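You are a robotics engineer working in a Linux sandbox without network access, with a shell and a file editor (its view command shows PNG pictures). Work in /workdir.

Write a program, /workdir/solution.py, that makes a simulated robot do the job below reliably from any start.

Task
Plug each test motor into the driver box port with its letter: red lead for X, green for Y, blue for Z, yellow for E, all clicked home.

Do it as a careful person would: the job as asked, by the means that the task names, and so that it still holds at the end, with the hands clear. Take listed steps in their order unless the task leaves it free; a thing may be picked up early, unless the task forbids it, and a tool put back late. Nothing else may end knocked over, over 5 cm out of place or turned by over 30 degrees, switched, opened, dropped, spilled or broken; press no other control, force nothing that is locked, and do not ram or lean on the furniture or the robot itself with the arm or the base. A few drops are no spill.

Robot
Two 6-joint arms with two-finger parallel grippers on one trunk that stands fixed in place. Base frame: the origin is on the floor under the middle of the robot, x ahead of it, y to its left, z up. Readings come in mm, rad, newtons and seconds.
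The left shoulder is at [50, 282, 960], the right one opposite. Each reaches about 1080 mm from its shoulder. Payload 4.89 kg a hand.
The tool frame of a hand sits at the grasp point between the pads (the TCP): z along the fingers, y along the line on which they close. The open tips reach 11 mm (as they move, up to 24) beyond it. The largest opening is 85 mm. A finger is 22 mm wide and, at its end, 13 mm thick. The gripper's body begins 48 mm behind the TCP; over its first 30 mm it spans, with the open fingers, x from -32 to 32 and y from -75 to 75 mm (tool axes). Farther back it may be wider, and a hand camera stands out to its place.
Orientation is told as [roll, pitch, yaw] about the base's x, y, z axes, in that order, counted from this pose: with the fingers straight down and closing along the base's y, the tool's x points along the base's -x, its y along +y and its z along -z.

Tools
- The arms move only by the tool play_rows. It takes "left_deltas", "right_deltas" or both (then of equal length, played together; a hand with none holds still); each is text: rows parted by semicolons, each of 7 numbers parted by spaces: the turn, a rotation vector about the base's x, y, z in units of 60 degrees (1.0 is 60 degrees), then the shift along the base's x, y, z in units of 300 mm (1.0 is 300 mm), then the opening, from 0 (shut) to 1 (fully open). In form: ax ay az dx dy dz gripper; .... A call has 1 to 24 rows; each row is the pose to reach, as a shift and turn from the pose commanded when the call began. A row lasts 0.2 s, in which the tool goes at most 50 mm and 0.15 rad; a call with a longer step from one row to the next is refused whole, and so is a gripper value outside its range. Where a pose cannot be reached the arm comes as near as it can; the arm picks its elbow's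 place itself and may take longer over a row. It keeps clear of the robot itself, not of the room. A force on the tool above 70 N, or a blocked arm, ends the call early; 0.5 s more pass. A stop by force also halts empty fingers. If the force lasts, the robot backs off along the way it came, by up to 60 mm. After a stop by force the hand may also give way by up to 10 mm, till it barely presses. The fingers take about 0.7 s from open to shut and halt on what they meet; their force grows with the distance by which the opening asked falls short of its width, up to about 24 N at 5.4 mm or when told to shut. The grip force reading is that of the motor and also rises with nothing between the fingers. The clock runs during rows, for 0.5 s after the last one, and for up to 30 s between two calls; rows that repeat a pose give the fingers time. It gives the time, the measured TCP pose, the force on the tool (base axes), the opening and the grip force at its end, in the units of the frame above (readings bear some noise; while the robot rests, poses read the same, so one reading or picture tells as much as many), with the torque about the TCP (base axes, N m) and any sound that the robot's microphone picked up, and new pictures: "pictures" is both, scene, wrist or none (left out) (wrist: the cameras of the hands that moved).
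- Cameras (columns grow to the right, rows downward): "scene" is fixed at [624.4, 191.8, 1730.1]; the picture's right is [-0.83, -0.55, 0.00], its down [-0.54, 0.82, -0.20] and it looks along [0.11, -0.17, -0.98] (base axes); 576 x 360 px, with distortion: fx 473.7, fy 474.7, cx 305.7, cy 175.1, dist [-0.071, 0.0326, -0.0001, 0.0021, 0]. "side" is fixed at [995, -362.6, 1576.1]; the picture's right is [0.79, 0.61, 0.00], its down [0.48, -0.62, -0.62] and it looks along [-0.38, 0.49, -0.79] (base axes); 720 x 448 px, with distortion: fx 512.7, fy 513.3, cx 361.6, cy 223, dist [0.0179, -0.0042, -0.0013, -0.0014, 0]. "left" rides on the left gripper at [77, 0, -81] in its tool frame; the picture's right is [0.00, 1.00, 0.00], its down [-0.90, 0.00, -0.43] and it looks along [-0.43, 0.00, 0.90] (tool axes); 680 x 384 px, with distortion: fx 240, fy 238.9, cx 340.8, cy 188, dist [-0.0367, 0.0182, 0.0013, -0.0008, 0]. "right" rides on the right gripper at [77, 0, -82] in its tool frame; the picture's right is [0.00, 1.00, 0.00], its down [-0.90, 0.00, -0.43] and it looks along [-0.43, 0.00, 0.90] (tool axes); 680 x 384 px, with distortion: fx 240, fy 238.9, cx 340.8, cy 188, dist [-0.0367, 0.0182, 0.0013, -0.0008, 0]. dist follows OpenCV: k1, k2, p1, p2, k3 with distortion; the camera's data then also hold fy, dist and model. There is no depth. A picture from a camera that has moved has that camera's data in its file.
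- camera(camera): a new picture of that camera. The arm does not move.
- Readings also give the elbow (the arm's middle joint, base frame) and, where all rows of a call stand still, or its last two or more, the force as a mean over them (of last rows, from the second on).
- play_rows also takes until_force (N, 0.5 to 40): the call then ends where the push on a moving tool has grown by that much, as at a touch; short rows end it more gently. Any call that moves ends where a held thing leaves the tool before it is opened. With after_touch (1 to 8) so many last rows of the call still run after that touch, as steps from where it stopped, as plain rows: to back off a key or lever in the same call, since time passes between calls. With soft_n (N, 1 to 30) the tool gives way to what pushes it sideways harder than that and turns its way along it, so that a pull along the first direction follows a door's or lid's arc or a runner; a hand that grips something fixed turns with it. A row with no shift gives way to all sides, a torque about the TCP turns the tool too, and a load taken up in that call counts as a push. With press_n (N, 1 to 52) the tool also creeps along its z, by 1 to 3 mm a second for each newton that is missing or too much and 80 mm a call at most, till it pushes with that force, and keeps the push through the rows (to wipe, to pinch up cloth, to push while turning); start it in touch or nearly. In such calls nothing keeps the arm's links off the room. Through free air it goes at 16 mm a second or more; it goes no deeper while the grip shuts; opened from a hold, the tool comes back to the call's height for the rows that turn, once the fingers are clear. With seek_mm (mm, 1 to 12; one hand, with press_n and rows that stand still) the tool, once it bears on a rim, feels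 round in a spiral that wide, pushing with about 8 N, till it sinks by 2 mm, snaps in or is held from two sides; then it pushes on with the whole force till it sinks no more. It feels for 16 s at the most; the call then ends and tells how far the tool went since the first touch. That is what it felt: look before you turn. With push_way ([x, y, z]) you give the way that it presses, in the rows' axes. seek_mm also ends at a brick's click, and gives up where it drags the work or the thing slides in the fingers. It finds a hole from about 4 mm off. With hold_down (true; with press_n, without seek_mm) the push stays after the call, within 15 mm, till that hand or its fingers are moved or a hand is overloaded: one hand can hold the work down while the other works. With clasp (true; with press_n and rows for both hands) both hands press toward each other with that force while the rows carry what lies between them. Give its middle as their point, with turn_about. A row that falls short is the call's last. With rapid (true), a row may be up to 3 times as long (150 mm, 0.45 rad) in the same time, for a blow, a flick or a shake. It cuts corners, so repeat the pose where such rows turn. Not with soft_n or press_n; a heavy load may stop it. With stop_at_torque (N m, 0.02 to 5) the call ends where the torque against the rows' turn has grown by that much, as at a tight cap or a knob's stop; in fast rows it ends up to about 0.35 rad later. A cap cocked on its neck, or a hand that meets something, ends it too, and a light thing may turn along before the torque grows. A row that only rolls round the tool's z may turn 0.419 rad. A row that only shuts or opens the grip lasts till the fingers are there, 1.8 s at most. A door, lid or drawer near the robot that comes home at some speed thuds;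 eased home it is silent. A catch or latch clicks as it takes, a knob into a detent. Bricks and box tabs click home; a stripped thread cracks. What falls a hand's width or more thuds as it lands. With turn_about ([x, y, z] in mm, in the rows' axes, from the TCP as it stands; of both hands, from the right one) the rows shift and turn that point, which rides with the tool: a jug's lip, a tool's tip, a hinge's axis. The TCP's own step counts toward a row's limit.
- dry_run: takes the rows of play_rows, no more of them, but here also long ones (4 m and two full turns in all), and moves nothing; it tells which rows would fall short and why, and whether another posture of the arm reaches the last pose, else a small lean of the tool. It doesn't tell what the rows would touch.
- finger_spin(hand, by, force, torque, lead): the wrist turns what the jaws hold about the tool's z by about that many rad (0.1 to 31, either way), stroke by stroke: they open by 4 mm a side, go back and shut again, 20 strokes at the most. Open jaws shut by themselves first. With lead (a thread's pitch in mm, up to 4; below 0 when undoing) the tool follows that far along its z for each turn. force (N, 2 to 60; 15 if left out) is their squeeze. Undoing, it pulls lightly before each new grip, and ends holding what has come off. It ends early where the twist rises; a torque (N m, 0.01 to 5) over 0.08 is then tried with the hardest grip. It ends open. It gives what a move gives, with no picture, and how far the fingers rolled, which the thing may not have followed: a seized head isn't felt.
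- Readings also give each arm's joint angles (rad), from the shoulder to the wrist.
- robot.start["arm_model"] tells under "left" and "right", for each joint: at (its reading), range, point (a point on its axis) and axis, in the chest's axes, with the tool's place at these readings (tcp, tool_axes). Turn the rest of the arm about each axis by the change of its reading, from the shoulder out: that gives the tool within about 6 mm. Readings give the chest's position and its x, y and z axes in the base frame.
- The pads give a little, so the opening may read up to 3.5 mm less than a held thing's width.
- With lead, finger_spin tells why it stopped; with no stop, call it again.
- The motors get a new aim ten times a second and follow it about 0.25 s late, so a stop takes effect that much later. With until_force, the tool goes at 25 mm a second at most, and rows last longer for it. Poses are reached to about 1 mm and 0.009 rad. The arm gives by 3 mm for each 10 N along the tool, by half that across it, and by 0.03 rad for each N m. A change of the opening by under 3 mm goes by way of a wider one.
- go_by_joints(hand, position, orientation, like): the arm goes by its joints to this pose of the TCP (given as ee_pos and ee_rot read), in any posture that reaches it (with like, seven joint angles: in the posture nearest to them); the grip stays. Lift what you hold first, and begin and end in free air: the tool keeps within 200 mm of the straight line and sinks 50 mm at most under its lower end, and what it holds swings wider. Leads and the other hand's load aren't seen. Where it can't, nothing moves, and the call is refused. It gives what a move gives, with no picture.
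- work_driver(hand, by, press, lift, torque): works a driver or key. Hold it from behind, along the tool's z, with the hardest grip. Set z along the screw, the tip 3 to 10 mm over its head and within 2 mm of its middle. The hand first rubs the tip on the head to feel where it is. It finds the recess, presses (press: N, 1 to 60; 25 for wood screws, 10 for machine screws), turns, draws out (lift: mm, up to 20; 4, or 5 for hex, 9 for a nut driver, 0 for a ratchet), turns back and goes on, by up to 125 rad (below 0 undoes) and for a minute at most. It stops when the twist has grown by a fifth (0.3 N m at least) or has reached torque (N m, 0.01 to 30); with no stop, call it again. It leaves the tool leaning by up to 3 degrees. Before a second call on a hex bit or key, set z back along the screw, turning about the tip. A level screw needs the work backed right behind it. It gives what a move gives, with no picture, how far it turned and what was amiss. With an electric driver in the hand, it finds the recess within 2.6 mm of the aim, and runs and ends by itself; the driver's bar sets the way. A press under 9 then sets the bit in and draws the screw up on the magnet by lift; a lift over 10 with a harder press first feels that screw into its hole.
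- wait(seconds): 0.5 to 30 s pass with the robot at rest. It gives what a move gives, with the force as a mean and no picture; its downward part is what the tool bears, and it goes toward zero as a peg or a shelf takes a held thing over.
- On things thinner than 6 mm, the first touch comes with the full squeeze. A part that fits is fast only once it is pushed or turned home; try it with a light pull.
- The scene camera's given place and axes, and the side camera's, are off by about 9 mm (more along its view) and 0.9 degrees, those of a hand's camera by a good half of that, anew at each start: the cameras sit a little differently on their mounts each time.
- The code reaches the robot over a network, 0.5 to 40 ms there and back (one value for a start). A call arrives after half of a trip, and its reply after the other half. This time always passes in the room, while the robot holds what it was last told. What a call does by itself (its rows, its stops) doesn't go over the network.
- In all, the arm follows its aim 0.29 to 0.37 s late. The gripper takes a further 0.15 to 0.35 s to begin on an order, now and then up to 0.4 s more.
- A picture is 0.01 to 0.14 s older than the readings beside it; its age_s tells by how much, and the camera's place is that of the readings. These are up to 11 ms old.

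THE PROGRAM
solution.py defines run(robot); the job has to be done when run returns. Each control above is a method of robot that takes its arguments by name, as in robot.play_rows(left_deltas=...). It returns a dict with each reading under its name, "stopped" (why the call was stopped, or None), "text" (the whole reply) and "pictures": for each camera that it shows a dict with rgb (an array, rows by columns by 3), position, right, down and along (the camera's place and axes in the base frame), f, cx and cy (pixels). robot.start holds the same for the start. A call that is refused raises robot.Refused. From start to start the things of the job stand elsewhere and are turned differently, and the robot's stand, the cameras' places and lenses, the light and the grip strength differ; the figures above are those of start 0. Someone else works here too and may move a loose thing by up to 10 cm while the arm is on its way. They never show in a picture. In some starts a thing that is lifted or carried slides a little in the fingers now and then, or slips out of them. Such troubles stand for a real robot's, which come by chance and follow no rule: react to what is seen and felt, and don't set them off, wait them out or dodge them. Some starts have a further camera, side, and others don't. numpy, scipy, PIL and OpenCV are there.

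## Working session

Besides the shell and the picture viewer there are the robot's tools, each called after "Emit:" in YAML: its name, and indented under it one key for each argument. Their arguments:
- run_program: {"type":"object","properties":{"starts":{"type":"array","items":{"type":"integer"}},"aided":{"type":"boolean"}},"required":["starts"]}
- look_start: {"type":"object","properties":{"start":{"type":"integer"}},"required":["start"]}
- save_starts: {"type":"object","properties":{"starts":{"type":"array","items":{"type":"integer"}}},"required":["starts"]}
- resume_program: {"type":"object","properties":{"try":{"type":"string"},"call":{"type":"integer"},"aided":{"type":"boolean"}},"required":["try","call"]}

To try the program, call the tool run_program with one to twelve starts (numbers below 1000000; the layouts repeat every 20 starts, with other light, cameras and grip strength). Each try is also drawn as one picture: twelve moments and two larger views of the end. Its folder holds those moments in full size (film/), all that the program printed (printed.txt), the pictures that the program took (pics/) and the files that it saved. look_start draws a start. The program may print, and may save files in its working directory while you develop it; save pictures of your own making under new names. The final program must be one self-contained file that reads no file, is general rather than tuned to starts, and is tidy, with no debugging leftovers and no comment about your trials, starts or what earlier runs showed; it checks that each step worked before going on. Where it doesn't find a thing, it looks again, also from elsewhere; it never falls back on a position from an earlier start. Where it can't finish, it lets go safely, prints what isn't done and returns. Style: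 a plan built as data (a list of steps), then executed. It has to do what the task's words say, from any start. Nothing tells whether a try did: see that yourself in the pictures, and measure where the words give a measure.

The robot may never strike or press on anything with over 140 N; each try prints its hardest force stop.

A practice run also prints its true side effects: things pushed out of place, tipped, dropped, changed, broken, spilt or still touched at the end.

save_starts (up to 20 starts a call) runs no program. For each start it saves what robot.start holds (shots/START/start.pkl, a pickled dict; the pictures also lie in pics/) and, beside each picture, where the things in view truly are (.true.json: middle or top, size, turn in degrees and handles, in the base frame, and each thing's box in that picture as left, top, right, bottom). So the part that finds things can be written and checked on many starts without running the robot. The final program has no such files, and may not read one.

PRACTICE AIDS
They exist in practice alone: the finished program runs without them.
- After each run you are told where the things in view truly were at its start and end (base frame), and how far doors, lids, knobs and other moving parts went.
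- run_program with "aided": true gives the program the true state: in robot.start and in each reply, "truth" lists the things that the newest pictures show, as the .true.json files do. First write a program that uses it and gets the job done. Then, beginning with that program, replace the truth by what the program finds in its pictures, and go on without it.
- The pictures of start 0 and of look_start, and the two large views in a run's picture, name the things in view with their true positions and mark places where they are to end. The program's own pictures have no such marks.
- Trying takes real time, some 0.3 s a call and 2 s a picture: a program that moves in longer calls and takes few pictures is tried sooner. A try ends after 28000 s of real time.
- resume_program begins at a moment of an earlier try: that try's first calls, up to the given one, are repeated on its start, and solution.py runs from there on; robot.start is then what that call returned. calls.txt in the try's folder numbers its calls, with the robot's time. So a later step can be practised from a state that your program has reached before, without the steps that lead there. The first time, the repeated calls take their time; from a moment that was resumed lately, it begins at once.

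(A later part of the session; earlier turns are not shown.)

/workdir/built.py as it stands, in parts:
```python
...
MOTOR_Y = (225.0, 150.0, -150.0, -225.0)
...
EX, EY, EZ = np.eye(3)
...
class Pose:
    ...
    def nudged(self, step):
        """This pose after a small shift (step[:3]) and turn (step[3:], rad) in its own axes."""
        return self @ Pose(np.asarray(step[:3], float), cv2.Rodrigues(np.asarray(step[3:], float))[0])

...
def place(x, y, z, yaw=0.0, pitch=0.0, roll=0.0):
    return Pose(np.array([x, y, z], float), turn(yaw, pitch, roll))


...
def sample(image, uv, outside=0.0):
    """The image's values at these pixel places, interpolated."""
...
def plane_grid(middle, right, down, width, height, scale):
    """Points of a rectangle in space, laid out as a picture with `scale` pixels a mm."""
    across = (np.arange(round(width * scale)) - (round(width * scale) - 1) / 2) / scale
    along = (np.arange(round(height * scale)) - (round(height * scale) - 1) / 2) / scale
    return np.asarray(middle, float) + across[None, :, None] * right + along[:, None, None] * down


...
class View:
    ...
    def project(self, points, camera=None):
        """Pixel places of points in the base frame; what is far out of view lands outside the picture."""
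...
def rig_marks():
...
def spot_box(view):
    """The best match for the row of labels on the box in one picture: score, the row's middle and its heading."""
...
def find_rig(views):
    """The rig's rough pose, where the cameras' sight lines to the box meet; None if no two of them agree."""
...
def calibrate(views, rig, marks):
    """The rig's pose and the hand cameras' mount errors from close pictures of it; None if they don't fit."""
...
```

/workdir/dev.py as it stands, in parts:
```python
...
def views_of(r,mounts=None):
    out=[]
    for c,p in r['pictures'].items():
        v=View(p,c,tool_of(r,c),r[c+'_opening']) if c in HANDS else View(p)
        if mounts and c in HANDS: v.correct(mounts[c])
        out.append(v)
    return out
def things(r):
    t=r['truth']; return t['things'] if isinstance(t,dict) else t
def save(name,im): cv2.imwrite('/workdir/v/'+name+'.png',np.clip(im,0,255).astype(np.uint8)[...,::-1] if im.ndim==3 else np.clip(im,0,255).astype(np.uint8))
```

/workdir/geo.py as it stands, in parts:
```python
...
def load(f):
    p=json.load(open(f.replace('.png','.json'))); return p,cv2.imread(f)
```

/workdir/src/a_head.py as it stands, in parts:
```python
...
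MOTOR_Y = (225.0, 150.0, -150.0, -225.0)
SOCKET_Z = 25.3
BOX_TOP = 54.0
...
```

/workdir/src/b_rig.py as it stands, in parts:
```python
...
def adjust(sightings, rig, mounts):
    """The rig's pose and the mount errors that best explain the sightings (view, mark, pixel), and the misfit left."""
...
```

```bash
cd /workdir; cat src/b_rig.py; cat dev.py; cat t2.py; cat explib.py
```

```text
# ---------------------------------------------------------------- the rig in pictures

STROKES = {"X": [(-1, -1, 1, 1), (1, -1, -1, 1)],
           "Y": [(-1, -1, 0, 0.1), (1, -1, 0, 0.1), (0, 0.1, 0, 1)],
           "Z": [(-0.9, -1, 0.9, -1), (0.9, -1, -0.9, 1), (-0.9, 1, 0.9, 1)],
           "E": [(-0.85, -1, -0.85, 1), (-0.85, -1, 0.95, -1), (-0.85, 0, 0.8, 0), (-0.85, 1, 0.95, 1)]}


def pattern(size, scale, ground, patches, letter=None, letter_height=0.0):
    """A grey drawing: rectangles (x, y, width, height, shade) and a letter on a ground, counted from its middle."""
    fine = 8
    shape = np.round(np.array(size) * scale).astype(int)
    image = np.full((shape[1] * fine, shape[0] * fine), ground, np.float32)

    def pixel(x, y):
        return tuple(int(round(v)) for v in (np.array([x, y]) * scale + shape / 2) * fine - 0.5)

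    for x, y, width, height, shade in patches:
        cv2.rectangle(image, pixel(x - width / 2, y - height / 2), pixel(x + width / 2, y + height / 2), shade, -1)
    for x0, y0, x1, y1 in STROKES.get(letter, []):
        w, h = 0.36 * letter_height, 0.44 * letter_height
        cv2.line(image, pixel(x0 * w, y0 * h), pixel(x1 * w, y1 * h), 0.1, round(0.14 * letter_height * scale * fine))
    return cv2.resize(image, tuple(shape), interpolation=cv2.INTER_AREA)


@dataclass
class Mark:
    """A flat patch of the rig with a known look."""
    kind: str
    middle: np.ndarray
    down: np.ndarray
    size: tuple
    ground: float
    patches: list
    letter_height: float = 0.0
    letter: str = None


def rig_marks():
    marks = []
    for y in PORT_Y:
        marks += [Mark("box top", np.array([17.8, y, BOX_TOP]), -EX, (30, 30), 0.35, [(0, 0, 23, 23, 1.0)], 17.0),
                  Mark("box front", np.array([-0.4, y, 43.5]), -EZ, (21, 18), 0.3, [(0, 0, 14.5, 13.5, 1.0)], 10.5),
                  Mark("port", np.array([-0.4, y, SOCKET_Z]), -EZ, (21, 14), 0.35,
                       [(0, 0, 15, 8.8, 0.7), (0, 0, 13, 6.8, 0.25)])]
    for y in MOTOR_Y:
        marks += [Mark("motor", np.array([11.4, y, 49.0]), -EZ, (17, 16), 0.8, [], 13.5),
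                  Mark("housing", np.array([-0.1, y, SOCKET_Z]), -EZ, (21, 17), 1.0, [(0, 0, 14, 7.8, 0.25)])]
    return marks


def peak(scores):
    """The highest score and its place (column, row) from the middle, to a fraction of a pixel."""
    row, column = np.unravel_index(np.argmax(scores), scores.shape)
    at = np.array([column, row], float)
    if not (0 < row < scores.shape[0] - 1 and 0 < column < scores.shape[1] - 1):
        return -1.0, at
    for axis, (a, b, c) in enumerate((scores[row, column - 1:column + 2], scores[row - 1:row + 2, column])):
        at[axis] += 0.5 * (a - c) / min(a - 2 * b + c, -1e-9)
    return float(scores[row, column]), at - (np.array(scores.shape[::-1]) - 1) / 2


def mark_scores(view, rig, mark, reach, scale, letter=None):
    """How well a mark matches at each place within `reach` of where it is expected; None if it can't be seen well."""
    right, down, middle = rig.R @ -EY, rig.R @ mark.down, rig(mark.middle)
    pixels = view.project(plane_grid(middle, right, down, *mark.size, 0.5))
    step = np.array([pixels[0, 1] - pixels[0, 0], pixels[1, 0] - pixels[0, 0]]) / 2
    facing = np.cross(down, right) @ (view.camera.p - middle) > 0
    if not facing or np.linalg.svd(step, compute_uv=False)[1] < 0.3 or sample(view.open, pixels).min() < 0.5:
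        return None
    grid = plane_grid(middle, right, down, mark.size[0] + 2 * reach, mark.size[1] + 2 * reach, scale)
    drawn = pattern(mark.size, scale, mark.ground, mark.patches, letter or mark.letter, mark.letter_height)
    blur = np.minimum(0.7 / np.linalg.norm(step, axis=1), 2) * scale
    drawn = cv2.GaussianBlur(drawn, (0, 0), sigmaX=blur[0], sigmaY=blur[1], borderType=cv2.BORDER_REPLICATE)
    return cv2.matchTemplate(sample(view.grey, view.project(grid)), drawn, cv2.TM_CCOEFF_NORMED)


def match_mark(view, rig, mark, reach, letter=None):
    """The score and pixel place of a mark near where it is expected."""
    scores = mark_scores(view, rig, mark, reach, 3.0, letter)
    if scores is None:
        return -1.0, None
    score, at = peak(scores)
    return score, view.project(rig(mark.middle + (at[0] * -EY + at[1] * mark.down) / 3.0))


def match_box(view, rig, marks):
    """Sightings of the box's marks, matched all together, for a camera that may be well off its told place."""
    shifts = np.array(list(itertools.product(np.arange(-16, 16.1, 1.0), repeat=3)))
    eye, seen, rows = rig.inv()(view.camera.p), [], []
    for mark in marks:
        scores = mark_scores(view, rig, mark, 36.0, 1.0) if mark.middle[1] in PORT_Y else None
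        if scores is not None:
            normal, lines = np.cross(mark.down, EY), mark.middle + shifts - eye
            off = eye + lines * ((mark.middle - eye) @ normal / (lines @ normal))[:, None] - mark.middle
            rows.append(sample(scores, np.c_[off @ -EY, off @ mark.down] + 36.0))
            seen.append(mark)
    if len(seen) < 4:
        return []
    best = np.argmax((np.maximum(rows, 0) ** 2).sum(axis=0))
    found = [(view, m, view.project(rig(m.middle + shifts[best]))) for m, row in zip(seen, rows) if row[best] > 0.45]
    return found if len(found) >= 4 else []


def spot_box(view):
    """The best match for the row of labels on the box in one picture: score, the row's middle and its heading."""
    scale, level = 0.6, view.camera.p[2] - 250.0 if view.hand else 800.0
    size = 900 if view.hand else 1100
    middle = np.r_[view.camera.p[:2] + view.camera.R[:2, 2] * 300 if view.hand else [850, 0], level]
    flat = sample(view.grey, view.project(plane_grid(middle, -EY, -EX, size, size, scale)), view.grey.mean())
    best = (-1.0, None, None)
    for yaw in range(-36, 37, 6):
        spin = cv2.getRotationMatrix2D(((len(flat) - 1) / 2,) * 2, -yaw, 1.0)
        turned = cv2.warpAffine(flat, spin, flat.shape, borderValue=float(flat.mean()))
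        for zoom in 1.06 ** (np.arange(-10, 10) if view.hand else np.arange(-3, 4)):
            drawn = pattern((160, 40), scale * zoom, 0.3, [(y, 0, w, h, shade) for y in PORT_Y
                                                           for w, h, shade in ((23, 23, 1.0), (11, 16, 0.6))])
            score, at = peak(cv2.matchTemplate(turned, drawn, cv2.TM_CCOEFF_NORMED))
            if score > best[0]:
                seen = middle + turn(yaw) @ np.array([-at[1], -at[0], 0]) / scale
                best = (score, view.camera.p + (seen - view.camera.p) / zoom, yaw)
    return best


def find_rig(views):
    """The rig's rough pose, where the cameras' sight lines to the box meet; None if no two of them agree."""
    spots = [(view, *spot_box(view)) for view in views]
    spots = sorted((s for s in spots if s[1] > 0.6), key=lambda s: -s[1])
    for pair in itertools.combinations(spots, 2):
        weights = []
        for view, _, point, _ in pair:
            line = (point - view.camera.p) / np.linalg.norm(point - view.camera.p)
            weights.append(np.eye(3) - 0.99 * np.outer(line, line))
        meet = np.linalg.solve(sum(weights), sum(w @ s[2] for w, s in zip(weights, pair)))
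        if all(np.sqrt((meet - s[2]) @ w @ (meet - s[2])) < 20 for w, s in zip(weights, pair)):
            return place(*meet, np.mean([s[3] for s in pair])) @ place(-17.8, 0, -BOX_TOP)
    return None


def read_letters(views, rig, marks):
    """Give each label its letter; each letter is there once on the box and once on a motor. Tells the least margin."""
    margin = 1.0
    for kinds, places in ((("box top", "box front"), PORT_Y), (("motor",), MOTOR_Y)):
        votes = np.zeros((4, 4))
        for k, y in enumerate(places):
            rows = []
            for mark, view in itertools.product([m for m in marks if m.kind in kinds and m.middle[1] == y], views):
                found = [match_mark(view, rig, mark, 2.0, letter) for letter in LEAD_OF]
                if max(score for score, _ in found) > 0.6:
                    rows.append([max(score, 0.0) for score, _ in found])
            if rows:
                votes[k] = np.mean(rows, axis=0)
        ranked = sorted(itertools.permutations(range(4)), key=lambda order: -votes[range(4), order].sum())
        margin = min(margin, votes[range(4), ranked[0]].sum() - votes[range(4), ranked[1]].sum())
        for mark in marks:
            if mark.kind in kinds:
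                mark.letter = list(LEAD_OF)[ranked[0][places.index(mark.middle[1])]]
    return margin


def adjust(sightings, rig, mounts):
    """The rig's pose and the mount errors that best explain the sightings (view, mark, pixel), and the misfit left."""
    groups = [(view, np.array([m.middle for v, m, _ in sightings if v is view]),
               np.array([uv for v, _, uv in sightings if v is view])) for view in {s[0] for s in sightings}]
    spread = np.r_[[50, 50, 50, 0.002, 0.002, 0.2], [5, 5, 5, 0.008, 0.008, 0.008] * 2]

    def misfit(x):
        errors = {"left": x[6:12], "right": x[12:]}
        moved = rig.nudged(x[:6])
        return np.concatenate([(view.project(moved(points), view.told.nudged(errors[view.hand])) - seen).ravel() / 0.3
                               for view, points, seen in groups] + [x / spread])

    first = optimize.least_squares(misfit, np.r_[np.zeros(6), mounts["left"], mounts["right"]], x_scale=spread,
                                   loss="soft_l1")
    fit = optimize.least_squares(misfit, first.x, x_scale=spread, loss="cauchy", f_scale=1.5)
    return rig.nudged(fit.x[:6]), {"left": fit.x[6:12], "right": fit.x[12:]}, 0.3 * np.median(abs(fit.fun[:-18]))


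def calibrate(views, rig, marks):
    """The rig's pose and the hand cameras' mount errors from close pictures of it; None if they don't fit."""
    mounts = {hand: np.zeros(6) for hand in HANDS}
    for stage, reach in enumerate((None, 6.0, 3.0, 2.0)):
        if stage == 2 and read_letters(views, rig, marks) < 0.1:
            return None
        if stage == 0:
            sightings = [sighting for view in views for sighting in match_box(view, rig, marks)]
        else:
            known = [mark for mark in marks if mark.patches or mark.letter]
            found = [(view, mark, *match_mark(view, rig, mark, reach)) for view in views for mark in known]
            sightings = [(view, mark, uv) for view, mark, score, uv in found if score > (0.5 if stage == 1 else 0.7)]
        if len(sightings) < 8:
            return None
        rig, mounts, misfit = adjust(sightings, rig, mounts)
        rig = place(*rig.p, rig.heading)
        for view in views:
            view.correct(mounts[view.hand])
    calibrate.sightings = sightings
    calibrate.misfit = misfit
    enough = all(sum(view.hand == hand for view, _, _ in sightings) >= 15 for hand in HANDS)
    return (rig, mounts) if enough and misfit < 0.5 else None
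import glob,pickle,time,sys,json,os
src=''.join(open(f).read() for f in sorted(glob.glob('/workdir/src/[a-y]_*.py')))
open('/workdir/built.py','w').write(src)
from built import *
np.set_printoptions(precision=2,suppress=True,linewidth=200)
def tool_of(r,h): return Pose(np.array(r[h+'_ee_pos'],float),Rotation.from_euler('xyz',r[h+'_ee_rot']).as_matrix())@TOOL_DOWN
def views_of(r,mounts=None):
    out=[]
    for c,p in r['pictures'].items():
        v=View(p,c,tool_of(r,c),r[c+'_opening']) if c in HANDS else View(p)
        if mounts and c in HANDS: v.correct(mounts[c])
        out.append(v)
    return out
def things(r):
    t=r['truth']; return t['things'] if isinstance(t,dict) else t
def save(name,im): cv2.imwrite('/workdir/v/'+name+'.png',np.clip(im,0,255).astype(np.uint8)[...,::-1] if im.ndim==3 else np.clip(im,0,255).astype(np.uint8))
from dev import *
for d in sorted(glob.glob('runs/006*')):
    rec=pickle.load(open(d+'/rec.pkl','rb')); t=time.time()
    V=[v for r in rec if r['tag']=='cal' for v in views_of(r)]
    rig=find_rig(V[:2]); print(d,rec[0]['rig'],rig.p,rig.heading,round(time.time()-t,1))
    marks=rig_marks(); out=calibrate(V,rig,marks); rig,mounts=out
    print(rig.p,round(rig.heading,2),{h:np.r_[m[:3],np.degrees(m[3:])] for h,m in mounts.items()},len(calibrate.sightings),round(calibrate.misfit,3),[m.letter for m in marks if m.kind in('motor','box top')],round(read_letters(V,rig,marks),2),round(time.time()-t,1))
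    pickle.dump((rig,mounts),open(d+'/cal.pkl','wb'))
    # free triangulation of each mark
    res={}
    for m in marks:
        S=[(v,uv) for v,mm,uv in calibrate.sightings if mm is m]
        if len(S)<3: continue
        f=optimize.least_squares(lambda x:np.concatenate([v.project(rig(m.middle+x))-uv for v,uv in S]),np.zeros(3))
        res.setdefault(m.kind,[]).append(f.x)
    for k,x in res.items(): print('   ',k,len(x),np.mean(x,0),np.std(x,0))
    print('   per view',[np.mean([uv-v.project(rig(m.middle)) for vv,m,uv in calibrate.sightings if vv is v],0) for v in V])
import numpy as np, pickle, time
from scipy.spatial.transform import Rotation as Rot
R0=np.diag([-1.,1,-1])
LOG=open('log.txt','w')
class X:
    w=300
    def __init__(s,robot):
        s.robot=robot; s.r=robot.start; s.g={h:min(1,s.r[h+'_opening']/85) for h in('left','right')}
        s.cmd={}
        for h in ('left','right'): s.sync(h)
    def sync(s,h): s.cmd[h]=(np.array(s.r[h+'_ee_pos']),Rot.from_euler('xyz',s.r[h+'_ee_rot']))
    def show(s,h,tag=''):
        r=s.r
        known=('time_s','left_','right_','chest','left joints','right joints')
        extra=[l for l in r['text'].split('\n') if not l.startswith(known)]
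        print(tag,r['time_s'],h[0],r[h+'_ee_pos'],np.round(np.degrees(r[h+'_ee_rot']),1).tolist(),'F',r.get(h+'_mean force',r[h+'_force']),'o',r[h+'_opening'],r[h+'_grip_force'],(r['stopped'] or '')[:40],[e[:s.w] for e in extra if not e.startswith('stopped in row')],file=LOG,flush=True)
    def go(s,h,p=None,e=None,g=None,pic=None,step=45,hold=2,d=None,tag='',**kw):
        p0,r0=s.cmd[h]
        if d is not None: p=p0+d
        if p is None: p=p0
        r1=r0 if e is None else Rot.from_euler('xyz',e,degrees=True)
        if g is not None: s.g[h]=g/85
        d=np.array(p)-p0; w=(r1*r0.inv()).as_rotvec()
        n=int(max(np.linalg.norm(d)/step,np.linalg.norm(w)/0.14))+1
        rows=[np.r_[w*k/n/np.radians(60),d*k/n/300,s.g[h]] for k in list(range(1,n+1))+[n]*hold]
        if pic: kw['pictures']=pic
        s.r=s.robot.play_rows(**{h+'_deltas':';'.join(' '.join('%.5f'%v for v in x) for x in rows)},**kw)
        s.cmd[h]=(np.array(p,float),r1); s.show(h,tag)
        if s.r['stopped']: s.sync(h)
        if pic and 'truth' in s.r: s.truth()
        return s.r
    def truth(s):
        t=s.r['truth']; t=t['things'] if isinstance(t,dict) else t
        print('     ',' '.join(f"{q['name'][0]}{q['centre']}{q['yaw']},{q['tilt']}" for q in t if 'plug' in q['name']),file=LOG,flush=True)
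def tcp_for(c,head,lean,back=8,low=-4.5):
    """c: plug middle (32 long); tip middle placed `back` behind it, lowest corner `low` under axis"""
    R=Rot.from_euler('xyz',[0,-lean,head],degrees=True).as_matrix()@R0
    f=np.array([np.cos(np.radians(head)),np.sin(np.radians(head)),0])
    tip=np.array(c)-back*f+[0,0,low+11*np.sin(np.radians(lean))]
    return tip-24*R[:,2]
```

```bash
cd /workdir; cat > t4.py <<'E'
from dev import *
import built
rec=pickle.load(open('runs/006_start21/rec.pkl','rb'))
V=[v for r in rec if r['tag']=='cal' for v in views_of(r)]
rig=find_rig(V[:2]); marks=rig_marks()
orig=built.read_letters
built.read_letters=lambda *a:(orig(*a),1)[1]
for m in marks:
    if m.kind=='motor': m.size=(5,5)
rig,mounts=calibrate(V,rig,marks)
print(rig.p,mounts)
rows=[]
for y in MOTOR_Y:
    row=[]
    for v in V:
        if (v.hand=='left')!=(y>0): continue
        g=plane_grid(rig([11.4,y,45]),-EY,-EZ,50,60,5)
        im=sample(v.rgb,v.project(g)).copy()
        cv2.line(im,(0,150),(20,150),(255,0,0),1); cv2.line(im,(125,0),(125,20),(255,0,0),1)
        row.append(im)
    rows.append(np.hstack(row))
save('mot',np.vstack(rows))
save('cal',np.vstack([np.hstack([V[0].rgb,V[1].rgb]),np.hstack([V[2].rgb,V[3].rgb])]))
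E
python t4.py
```

```text
[887.69  69.69 740.58] {'left': array([-2.14, -5.43,  2.64,  0.  ,  0.01,  0.  ]), 'right': array([ 2.25,  3.26, 10.42,  0.  ,  0.01,  0.  ])}
```

View /workdir/v/mot.png

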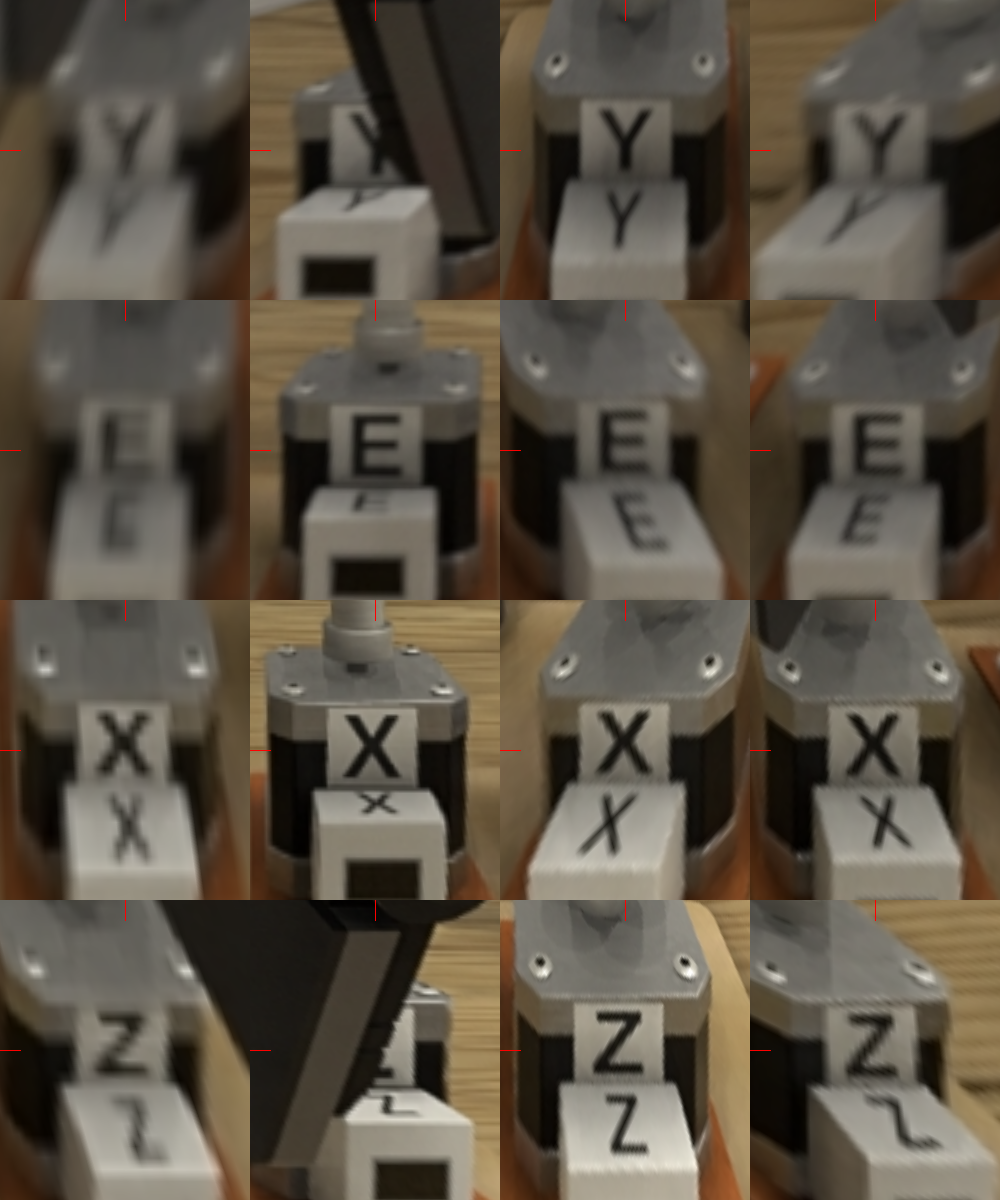

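View /workdir/v/cal.png

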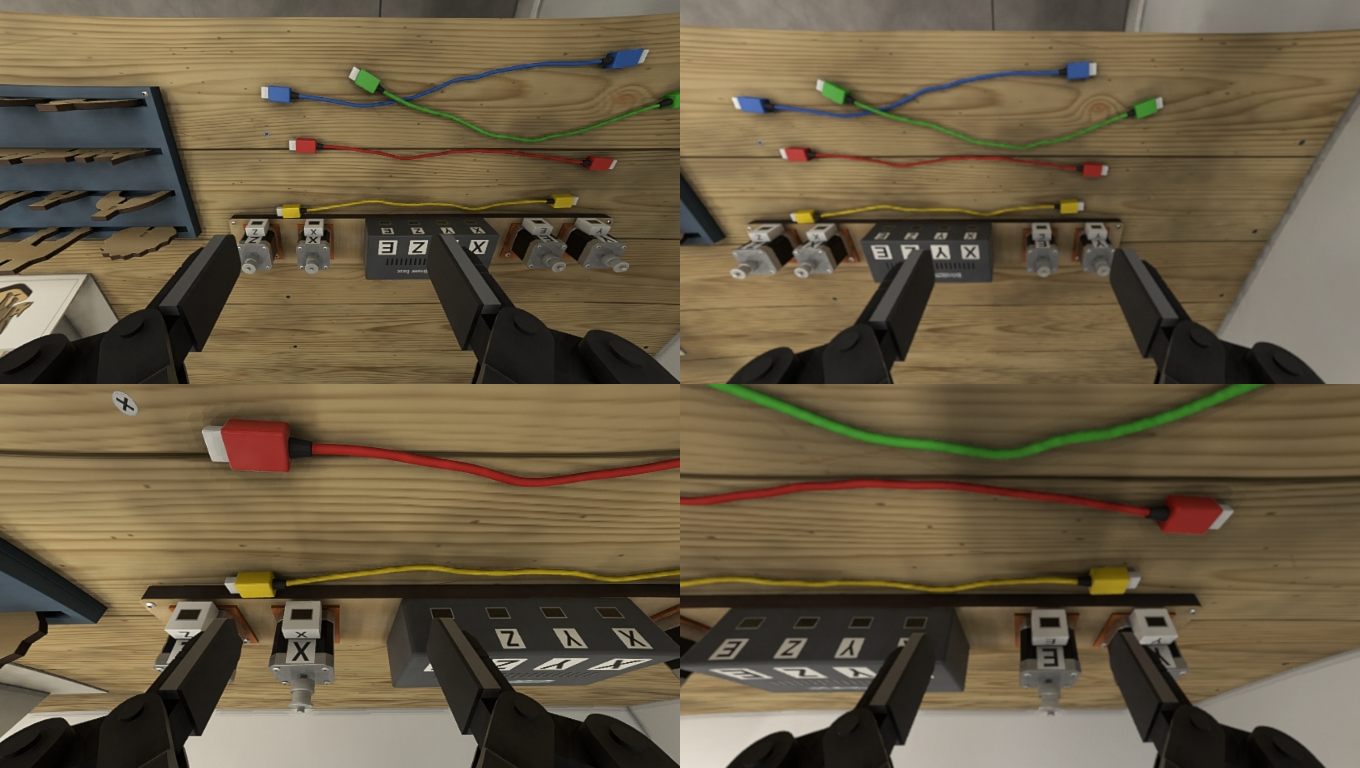

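```bash
cd /workdir; sed -i 's/np.array(\[11.4, y, 49.0\]), -EZ, (17, 16), 0.8, \[\], 13.5/np.array([11.4, y, 46.3]), -EZ, (16, 15), 0.8, [], 13.0/' src/b_rig.py; python t2.py
```

```text
runs/006_start21 [888.  70. 740.] [888.36  68.39 746.1 ] 0.0 4.5
[887.63  69.82 740.6 ] -0.07 {'left': array([-2.01, -5.34,  2.57,  0.18,  0.77,  0.23]), 'right': array([ 1.95,  3.1 , 10.18,  0.22,  0.42,  0.18])} 93 0.148 ['X', 'Y', 'Z', 'E', 'Y', 'E', 'X', 'Z'] 0.23 11.3
    box top 4 [ 0.77 -0.02 -0.31] [0.03 0.08 0.08]
    box front 4 [ 0.63 -0.07  0.06] [0.08 0.07 0.13]
    port 4 [ 0.43 -0.14  0.12] [0.15 0.05 0.12]
    motor 4 [ 0.59  0.17 -0.35] [0.42 0.56 0.37]
    housing 4 [0.3  0.09 0.13] [0.1  0.29 0.13]
   per view [array([-0.2 ,  0.31]), array([0.06, 0.3 ]), array([-0.28,  0.22]), array([0.45, 0.27]), array([-0.55,  0.47]), array([0.6 , 0.51]), array([-0.05,  0.24]), array([-0.44,  0.15])]
runs/006_start22 [838. 120. 740.] [844.19 117.03 732.71] 0.0 4.3
[836.96 119.99 739.5 ] -0.16 {'left': array([ 1.43, -3.3 , -4.8 , -0.14, -0.02,  0.27]), 'right': array([ 8.13,  2.07, -0.13,  0.53, -0.23,  0.28])} 95 0.12 ['X', 'Y', 'Z', 'E', 'Y', 'E', 'X', 'Z'] 0.23 11.4
    box top 4 [ 0.67 -0.06 -0.26] [0.04 0.09 0.13]
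    box front 4 [ 0.56 -0.08  0.08] [0.08 0.08 0.16]
    port 4 [ 0.43 -0.15  0.04] [0.09 0.05 0.16]
    housing 4 [ 0.3  -0.03  0.09] [0.17 0.11 0.34]
    motor 3 [ 0.67 -0.11 -0.77] [0.16 0.23 0.2 ]
   per view [array([-0.08,  0.07]), array([-0.07,  0.21]), array([-0.26,  0.07]), array([0.29, 0.39]), array([-0.49,  0.04]), array([0.54, 0.26]), array([-0.05,  0.48]), array([-0.35,  0.45])]Traceback (most recent call last):
  File "/workdir/t2.py", line 5, in <module>
    rig=find_rig(V[:2]); print(d,rec[0]['rig'],rig.p,rig.heading,round(time.time()-t,1))
                                               ^^^^^
AttributeError: 'NoneType' object has no attribute 'p'
```

```bash
cd /workdir; python - <<'E'
s=open('src/b_rig.py').read()
a=s.index('def adjust('); b=s.index('def calibrate(')
s=s[:a]+'''def adjust(sightings, rig, mounts):
    """The rig's pose and the mount errors that best explain the sightings (view, mark, pixel), and the misfit left."""
    groups = [(view, np.array([m.middle for v, m, _ in sightings if v is view]),
               np.array([uv for v, _, uv in sightings if v is view])) for view in {s[0] for s in sightings}]
    spread = np.r_[[50, 50, 50, 10], [5, 5, 5, 0.008, 0.008, 0.008] * 2]

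    def misfit(x, tolerance):
        errors, moved = {"left": x[4:10], "right": x[10:]}, rig @ place(*x[:4])
        off = np.concatenate([(view.project(moved(points), view.told.nudged(errors[view.hand])) - seen).ravel()
                              for view, points, seen in groups])
        return np.r_[tolerance * np.arcsinh(off / tolerance) / 0.3, x / spread]

    x = np.r_[np.zeros(4), mounts["left"], mounts["right"]]
    for tolerance in (3.0, 0.3):
        fit = optimize.least_squares(misfit, x, x_scale=spread, args=(tolerance,))
        x = fit.x
    return rig @ place(*x[:4]), {"left": x[4:10], "right": x[10:]}, 0.3 * np.median(abs(fit.fun[:-len(x)]))


'''+s[b:]
s=s.replace("        rig = place(*rig.p, rig.heading)\n","")
open('src/b_rig.py','w').write(s)
t=open('t2.py').read()
t=t.replace("rig=find_rig(V[:2]);","rig=place(*(rec[0]['rig']+[4,-3,5]));")
open('t2.py','w').write(t)
E
python t2.py
```

```text
runs/006_start21 [888.  70. 740.] [892.  67. 745.] 0.0 0.1
[888.25  69.86 740.5 ] -0.06 {'left': array([-1.83, -5.6 ,  2.74,  0.13,  0.74,  0.19]), 'right': array([ 2.12,  3.2 , 10.05,  0.22,  0.38,  0.12])} 96 0.193 ['X', 'Y', 'Z', 'E', 'Y', 'E', 'X', 'Z'] 0.22 7.0
    box top 4 [ 0.13  0.08 -0.2 ] [0.06 0.1  0.06]
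    box front 4 [0.05 0.   0.16] [0.11 0.08 0.1 ]
    port 4 [-0.19 -0.08  0.22] [0.19 0.04 0.1 ]
    motor 4 [-0.01  0.21 -0.24] [0.36 0.55 0.43]
    housing 4 [-0.3   0.11  0.26] [0.08 0.29 0.15]
   per view [array([-0.12, -0.  ]), array([-0.05,  0.04]), array([0.39, 0.03]), array([ 0.06, -0.04]), array([-0.02,  0.35]), array([0.11, 0.25]), array([-0.17, -0.29]), array([-0.03, -0.46])]
runs/006_start22 [838. 120. 740.] [842. 117. 745.] 0.0 0.1
[837.46 119.99 739.36] -0.19 {'left': array([ 1.68, -3.59, -4.48, -0.18, -0.09,  0.23]), 'right': array([ 8.26,  2.21, -0.27,  0.54, -0.26,  0.2 ])} 97 0.158 ['X', 'Y', 'Z', 'E', 'Y', 'E', 'X', 'Z'] 0.23 6.3
    box top 4 [ 0.1   0.08 -0.16] [0.1  0.09 0.11]
    box front 4 [0.   0.04 0.18] [0.14 0.1  0.14]
    port 4 [-0.11 -0.05  0.13] [0.14 0.04 0.13]
    motor 4 [ 0.21  0.09 -0.51] [0.07 0.28 0.04]
    housing 4 [-0.22 -0.01  0.24] [0.12 0.06 0.1 ]
   per view [array([-0.02, -0.19]), array([-0.25,  0.01]), array([ 0.35, -0.06]), array([0.04, 0.1 ]), array([-0.01,  0.09]), array([ 0.09, -0.06]), array([-0.06,  0.01]), array([ 0.02, -0.07])]
runs/006_start24 [888. 120. 740.] [892. 117. 745.] 0.0 0.1
[887.56 120.03 739.93] -0.22 {'left': array([ 0.21,  0.84, -5.5 , -0.47,  0.39,  0.68]), 'right': array([  5.67,   0.6 , -11.6 ,   0.01,  -0.38,   0.16])} 96 0.145 ['X', 'Y', 'Z', 'E', 'Y', 'E', 'X', 'Z'] 0.23 6.7
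    box top 4 [ 0.06  0.1  -0.08] [0.12 0.1  0.21]
    box front 4 [-0.01  0.03  0.2 ] [0.17 0.12 0.24]
    port 4 [-0.18 -0.05  0.2 ] [0.22 0.01 0.26]
    motor 4 [ 0.08  0.07 -0.36] [0.18 0.24 0.22]
    housing 4 [-0.31  0.01  0.26] [0.17 0.07 0.16]
   per view [array([-0.1 , -0.14]), array([-0.34,  0.01]), array([0.54, 0.  ]), array([ 0.31, -0.17]), array([0.03, 0.07]), array([0.07, 0.18]), array([-0.12, -0.01]), array([-0.12, -0.08])]
runs/006_start27 [838. 120. 740.] [842. 117. 745.] 0.0 0.1
[838.63 120.03 739.47] 0.09 {'left': array([ 4.74, -4.83, -8.02, -0.53, -0.28,  0.32]), 'right': array([ 6.5 ,  0.3 ,  9.53, -0.08,  0.17,  0.11])} 99 0.142 ['X', 'Y', 'Z', 'E', 'Y', 'E', 'X', 'Z'] 0.22 6.3
    box top 4 [ 0.14  0.06 -0.2 ] [0.11 0.07 0.1 ]
    box front 4 [ 0.05 -0.    0.14] [0.05 0.06 0.07]
    port 4 [-0.14 -0.05  0.19] [0.03 0.04 0.11]
    motor 4 [ 0.24  0.01 -0.57] [0.06 0.3  0.13]
    housing 4 [-0.25 -0.03  0.22] [0.05 0.15 0.1 ]
   per view [array([-0.03,  0.03]), array([ 0.07, -0.06]), array([-0.08, -0.  ]), array([-0.41,  0.02]), array([0.01, 0.12]), array([0.18, 0.2 ]), array([ 0.07, -0.26]), array([ 0.13, -0.25])]
```

```bash
cd /workdir; python - <<'E'
s=open('src/b_rig.py').read()
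s=s.replace("[17.8, y, BOX_TOP]","[18.0, y, BOX_TOP]").replace("place(-17.8, 0, -BOX_TOP)","place(-18.0, 0, -BOX_TOP)")
s=s.replace("[-0.4, y, 43.5]","[-0.3, y, 43.8]").replace("[-0.4, y, SOCKET_Z]","[-0.4, y, SOCKET_Z]").replace("[11.4, y, 46.3]","[11.6, y, 46.1]").replace("[-0.1, y, SOCKET_Z]","[-0.3, y, SOCKET_Z]")
open('src/b_rig.py','w').write(s)
s=open('src/a_head.py').read()
s=s.replace("SOCKET_Z = 25.3","SOCKET_Z = 25.6")
open('src/a_head.py','w').write(s)
E
python t2.py | grep -v "per view" | cut -c1-150 | grep -v runs; python - <<'E'
import json,glob,numpy as np
for k in range(20):
    T={}
    for f in glob.glob(f'/workdir/shots/{k}/pics/*.true.json'):
        t=json.load(open(f)); t=t['things'] if isinstance(t,dict) else t
        for q in t: T[(q['name'],tuple(q.get('centre',q.get('top'))))]=q
    if k==0: print([(n,c) for n,c in T if 'plug' not in n])
    b=[c for n,c in T if 'box' in n and 'port' not in n][0]
    x0=888 if b[0]>900 else 838; y0=70 if b[1]<95 else 120
    print(k,x0,y0,' '.join(f"{n[0]}({x0-c[0]:.0f},{c[1]-y0:.0f},{(q['yaw']+270)%360-180:.0f}{'^' if c[2]>747.5 else ''})" for (n,c),q in sorted(T.items()) if 'plug' in n))
E
```

```text
[888.2   69.78 740.24] -0.08 {'left': array([-1.87, -5.57,  2.79,  0.15,  0.72,  0.18]), 'right': array([ 2.19,  3.23, 10.2 ,  0.24,  0.37,  0.15])} 9
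    box top 4 [ 0.04  0.04 -0.04] [0.05 0.08 0.04]
    box front 4 [ 0.03 -0.02  0.04] [0.09 0.07 0.08]
    port 4 [-0.1  -0.1   0.12] [0.16 0.05 0.08]
    motor 4 [-0.19  0.3   0.08] [0.43 0.62 0.49]
    housing 4 [-0.09  0.16  0.13] [0.09 0.33 0.18]
[837.45 119.98 739.27] -0.18 {'left': array([ 1.63, -3.55, -4.6 , -0.17, -0.08,  0.18]), 'right': array([ 8.34,  2.33, -0.37,  0.56, -0.28,  0.22])} 9
    box top 4 [-0.02  0.07  0.03] [0.09 0.09 0.1 ]
    box front 4 [-0.03  0.03  0.07] [0.13 0.09 0.14]
    port 4 [-0.05 -0.06  0.05] [0.13 0.04 0.12]
    motor 4 [ 0.08  0.12 -0.24] [0.13 0.3  0.11]
    housing 4 [-0.01 -0.    0.03] [0.1  0.1  0.07]
[887.55 120.   739.72] -0.22 {'left': array([ 0.03,  0.91, -5.53, -0.44,  0.43,  0.65]), 'right': array([  5.71,   0.58, -11.57,   0.02,  -0.39,   0.2
    box top 4 [-0.03  0.1   0.08] [0.11 0.1  0.21]
    box front 4 [-0.03  0.04  0.09] [0.17 0.11 0.25]
    port 4 [-0.1  -0.05  0.1 ] [0.22 0.02 0.27]
    motor 4 [-0.04  0.09 -0.11] [0.19 0.23 0.19]
    housing 4 [-0.11  0.03  0.07] [0.15 0.09 0.16]
[838.61 120.05 739.29] 0.09 {'left': array([ 4.72, -4.77, -8.  , -0.5 , -0.28,  0.29]), 'right': array([ 6.52,  0.32,  9.51, -0.06,  0.17,  0.14])} 98
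    box top 4 [ 0.02  0.07 -0.01] [0.09 0.07 0.08]
    box front 4 [0.02 0.01 0.03] [0.05 0.06 0.06]
    port 4 [-0.08 -0.05  0.11] [0.03 0.04 0.1 ]
    motor 4 [ 0.05 -0.   -0.22] [0.08 0.29 0.13]
    housing 4 [-0.05 -0.05  0.05] [0.07 0.14 0.09]
[('red motor lead', (776.0, 141.0, 742.0)), ('green motor lead', (702.0, 27.0, 742.0)), ('blue motor lead', (863.0, 135.0, 742.0)), ('yellow motor lead', (864.0, 91.0, 744.0)), ('flank rib', (737.0, -303.0, 778.0)), ('loin rib', (737.0, -395.0, 773.0)), ('chest rib', (849.0, -303.0, 781.0)), ('dinosaur spine', (793.0, -425.0, 772.0))]Traceback (most recent call last):
  File "<stdin>", line 8, in <module>
IndexError: list index out of range
```

```bash
cd /workdir; cat > layouts.py <<'E'
import json,glob,numpy as np,pickle
def truth(k):
    T={}
    for f in glob.glob(f'/workdir/shots/{k}/pics/*.true.json'):
        t=json.load(open(f)); t=t['things'] if isinstance(t,dict) else t
        for q in t: T[(q['name'],tuple(q.get('centre',q.get('top'))))]=q
    return T
if __name__=='__main__':
  from dev import *
  R={}
  for k in range(20):
    T=truth(k)
    r=pickle.load(open(f'shots/{k}/start.pkl','rb'))
    V=views_of(r); S=[spot_box(v) for v in V if not v.hand]
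    p=np.mean([s[1] for s in S],0)
    x0=min((838,888),key=lambda x:abs(x+18-p[0])); y0=min((70,120),key=lambda y:abs(y-p[1])); R[k]=(x0,y0)
    print(k,x0,y0,len(S),np.round(p-[x0+18,y0,794]),' '.join(f"{n[0]}({x0-c[0]:.0f},{c[1]-y0:.0f},{(q['yaw']+270)%360-180:.0f}{'^' if c[2]>747.5 else ''})" for (n,c),q in sorted(T.items()) if 'plug' in n))
  pickle.dump(R,open('rigs.pkl','wb'))
E
python layouts.py
```

```text
0 888 70 2 [-0. -9.  6.] b(23,251,78) b(13,-122,-93) g(194,-232,-92) g(178,147,88) r(163,-112,-105) r(62,254,75) y(32,-166,-88) y(7,209,89)
1 888 70 2 [4. 7. 6.] b(194,188,95) b(158,-187,-96) g(173,-90,-119) g(156,271,111) r(99,-161,-93) r(76,218,87) y(22,193,92) y(7,-187,-88)
2 838 120 2 [-6.  0.  6.] b(147,-237,-92) b(137,143,88) g(196,211,93) g(179,-169,-87) r(38,237,96) r(16,-141,-89) y(70,168,98) y(32,-209,-87)
3 838 70 2 [-5. 13.  6.] b(127,-43,-101) b(54,330,79) g(161,86,94) g(137,-293,-86) r(94,-165,-94) r(68,214,86) y(50,103,91) y(42,-277,-89)
4 888 120 2 [1. 3. 6.] b(141,-67,-102) b(61,304,78) g(185,-131,-97) g(138,246,83) r(105,-250,-92) r(89,130,88) y(68,206,86) y(67,-174,-89)
5 888 70 2 [ 2. -3.  6.] b(171,-250,-93) b(153,129,87) g(194,-312,-93) g(172,68,87) r(141,254,97) r(94,-123,-83) y(59,-214,-92) y(48,166,88)
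6 838 70 2 [8. 3. 6.] b(138,96,87) b(53,-267,-77) g(205,-158,-95) g(175,221,85) r(15,-138,-91) r(6,242,89) y(116,-169,-99) y(69,207,85)
7 838 120 2 [ -2.  11. -13.] b(157,262,97) b(109,-115,-83) g(119,84,96) g(61,-292,-81) r(70,-56,-91) r(15,320,79) y(74,66,100) y(-15,-294,-79^)
8 888 70 2 [-4.  2.  6.] b(195,-260,-101) b(124,113,79) g(109,-132,-91) g(104,248,89) r(123,-42,-140^) r(13,291,101) y(96,110,117^) y(80,-254,-106)
9 888 70 2 [ 9. -3.  6.] b(143,80,102) b(76,-293,-81) g(170,-134,-106) g(67,231,73) r(56,317,98) r(24,-62,-85) y(58,151,91) y(51,-229,-89)
10 838 70 2 [1. 1. 6.] b(126,-103,-94) b(97,276,86) g(194,102,96) g(151,-276,-84) r(91,108,94) r(8,-252,-91) y(46,-281,-92) y(34,98,91)
11 888 70 2 [ -2.   8. -10.] b(187,261,93) b(147,-112,-95) g(168,-185,-87) g(163,194,84) r(110,232,104) r(7,-130,-82) y(51,255,100) y(50,-120,-88)
12 888 70 2 [-1.  2. -3.] b(158,-183,-104) b(147,193,91) g(167,123,106) g(136,-251,-88) r(31,-282,-90) r(29,98,90) y(74,119,90) y(73,-261,-90)
13 838 70 2 [ 9. -5. -4.] b(159,149,101) b(82,-223,-78) g(179,248,91) g(161,-132,-87) r(96,-60,-95) r(50,317,83) y(34,129,92) y(18,-251,-88)
14 838 120 2 [ 7. -9.  6.] b(173,-87,-108) b(69,277,74) g(186,-214,-93) g(166,165,87) r(101,135,69) r(83,-230,-85) y(126,-183,-100) y(45,185,81)
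15 888 70 2 [24. 16. -3.] b(127,142,99) b(89,-237,-86) g(85,-292,-101) g(8,79,83) r(109,-104,-94) r(107,275,90) y(32,146,80) y(27,-234,-93)
16 888 120 2 [ 0. 13. -6.] b(125,-263,-101) b(12,98,71) g(214,2,161) g(70,-295,-98) r(134,286,108) r(9,-67,-82) y(158,-180,-109) y(24,171,80)
17 838 120 2 [ 17. -11. -10.] b(188,-84,-109) b(94,284,80) g(198,145,97) g(93,-221,-78) r(107,-91,-106) r(36,281,86) y(110,206,95^) y(31,-166,-86)
18 888 70 2 [ 4. -8.  6.] b(190,-255,-100) b(122,119,80) g(199,227,91) g(191,-153,-89) r(100,-81,-85) r(31,291,90) y(89,213,102) y(23,-161,-80)
19 838 120 2 [-8. -2.  6.] b(86,-161,-101) b(73,213,80) g(185,95,93) g(167,-285,-87) r(111,-90,-114) r(29,276,84) y(47,98,95) y(9,-280,-84)
```

```bash
cd /workdir; cat > t5.py <<'E'
from dev import *
rows=[]
for d in sorted(glob.glob('runs/006*')):
    rec=pickle.load(open(d+'/rec.pkl','rb')); rig,mounts=pickle.load(open(d+'/cal.pkl','rb'))
    row=[]
    for r in rec:
        if r['tag'] in('grip','near2','seated') and len(row)<5:
            v=views_of(r,mounts)[0]
            c=v.project(v.tool([0,0,24])).round().astype(int)
            row.append(cv2.resize(v.rgb[c[1]-50:c[1]+50,c[0]-45:c[0]+45],None,fx=3,fy=3,interpolation=cv2.INTER_CUBIC))
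    rows.append(np.hstack(row))
save('inhand',np.vstack(rows))
print([r['tag'] for r in rec]); print(things(rec[5])[:3])
from layouts import truth
print(sorted(q['tilt'] for k in range(20) for (n,c),q in truth(k).items() if 'plug' in n)[-15:])
E
python t5.py
```

```text
['cal', 'cal', 'cal', 'cal', 'hover', 'hover2', 'grip', 'near', 'near2', 'seated', 'after', 'hover', 'hover2', 'grip', 'near', 'near2', 'seated', 'after', 'survey']
[{'name': 'red motor lead', 'centre': [788.0, 253.0, 742.0], 'corners': [[768.0, 87.0, 746.0], [818.0, 417.0, 746.0], [818.0, 417.0, 746.0], [768.0, 87.0, 746.0]], 'top_z': 746.0}, {'name': 'red plug', 'centre': [823.0, 440.0, 746.0], 'size': [16.0, 12.0, 32.0], 'yaw': -11.0, 'tilt': 90, 'foot_top_z': [740.0, 752.0]}, {'name': 'red plug', 'centre': [768.0, 64.0, 746.0], 'size': [16.0, 12.0, 32.0], 'yaw': 179.0, 'tilt': 90, 'foot_top_z': [740.0, 752.0]}]
[90, 90, 90, 90, 90, 90, 90, 90, 90, 90, 91, 91, 92, 93, 101]
```

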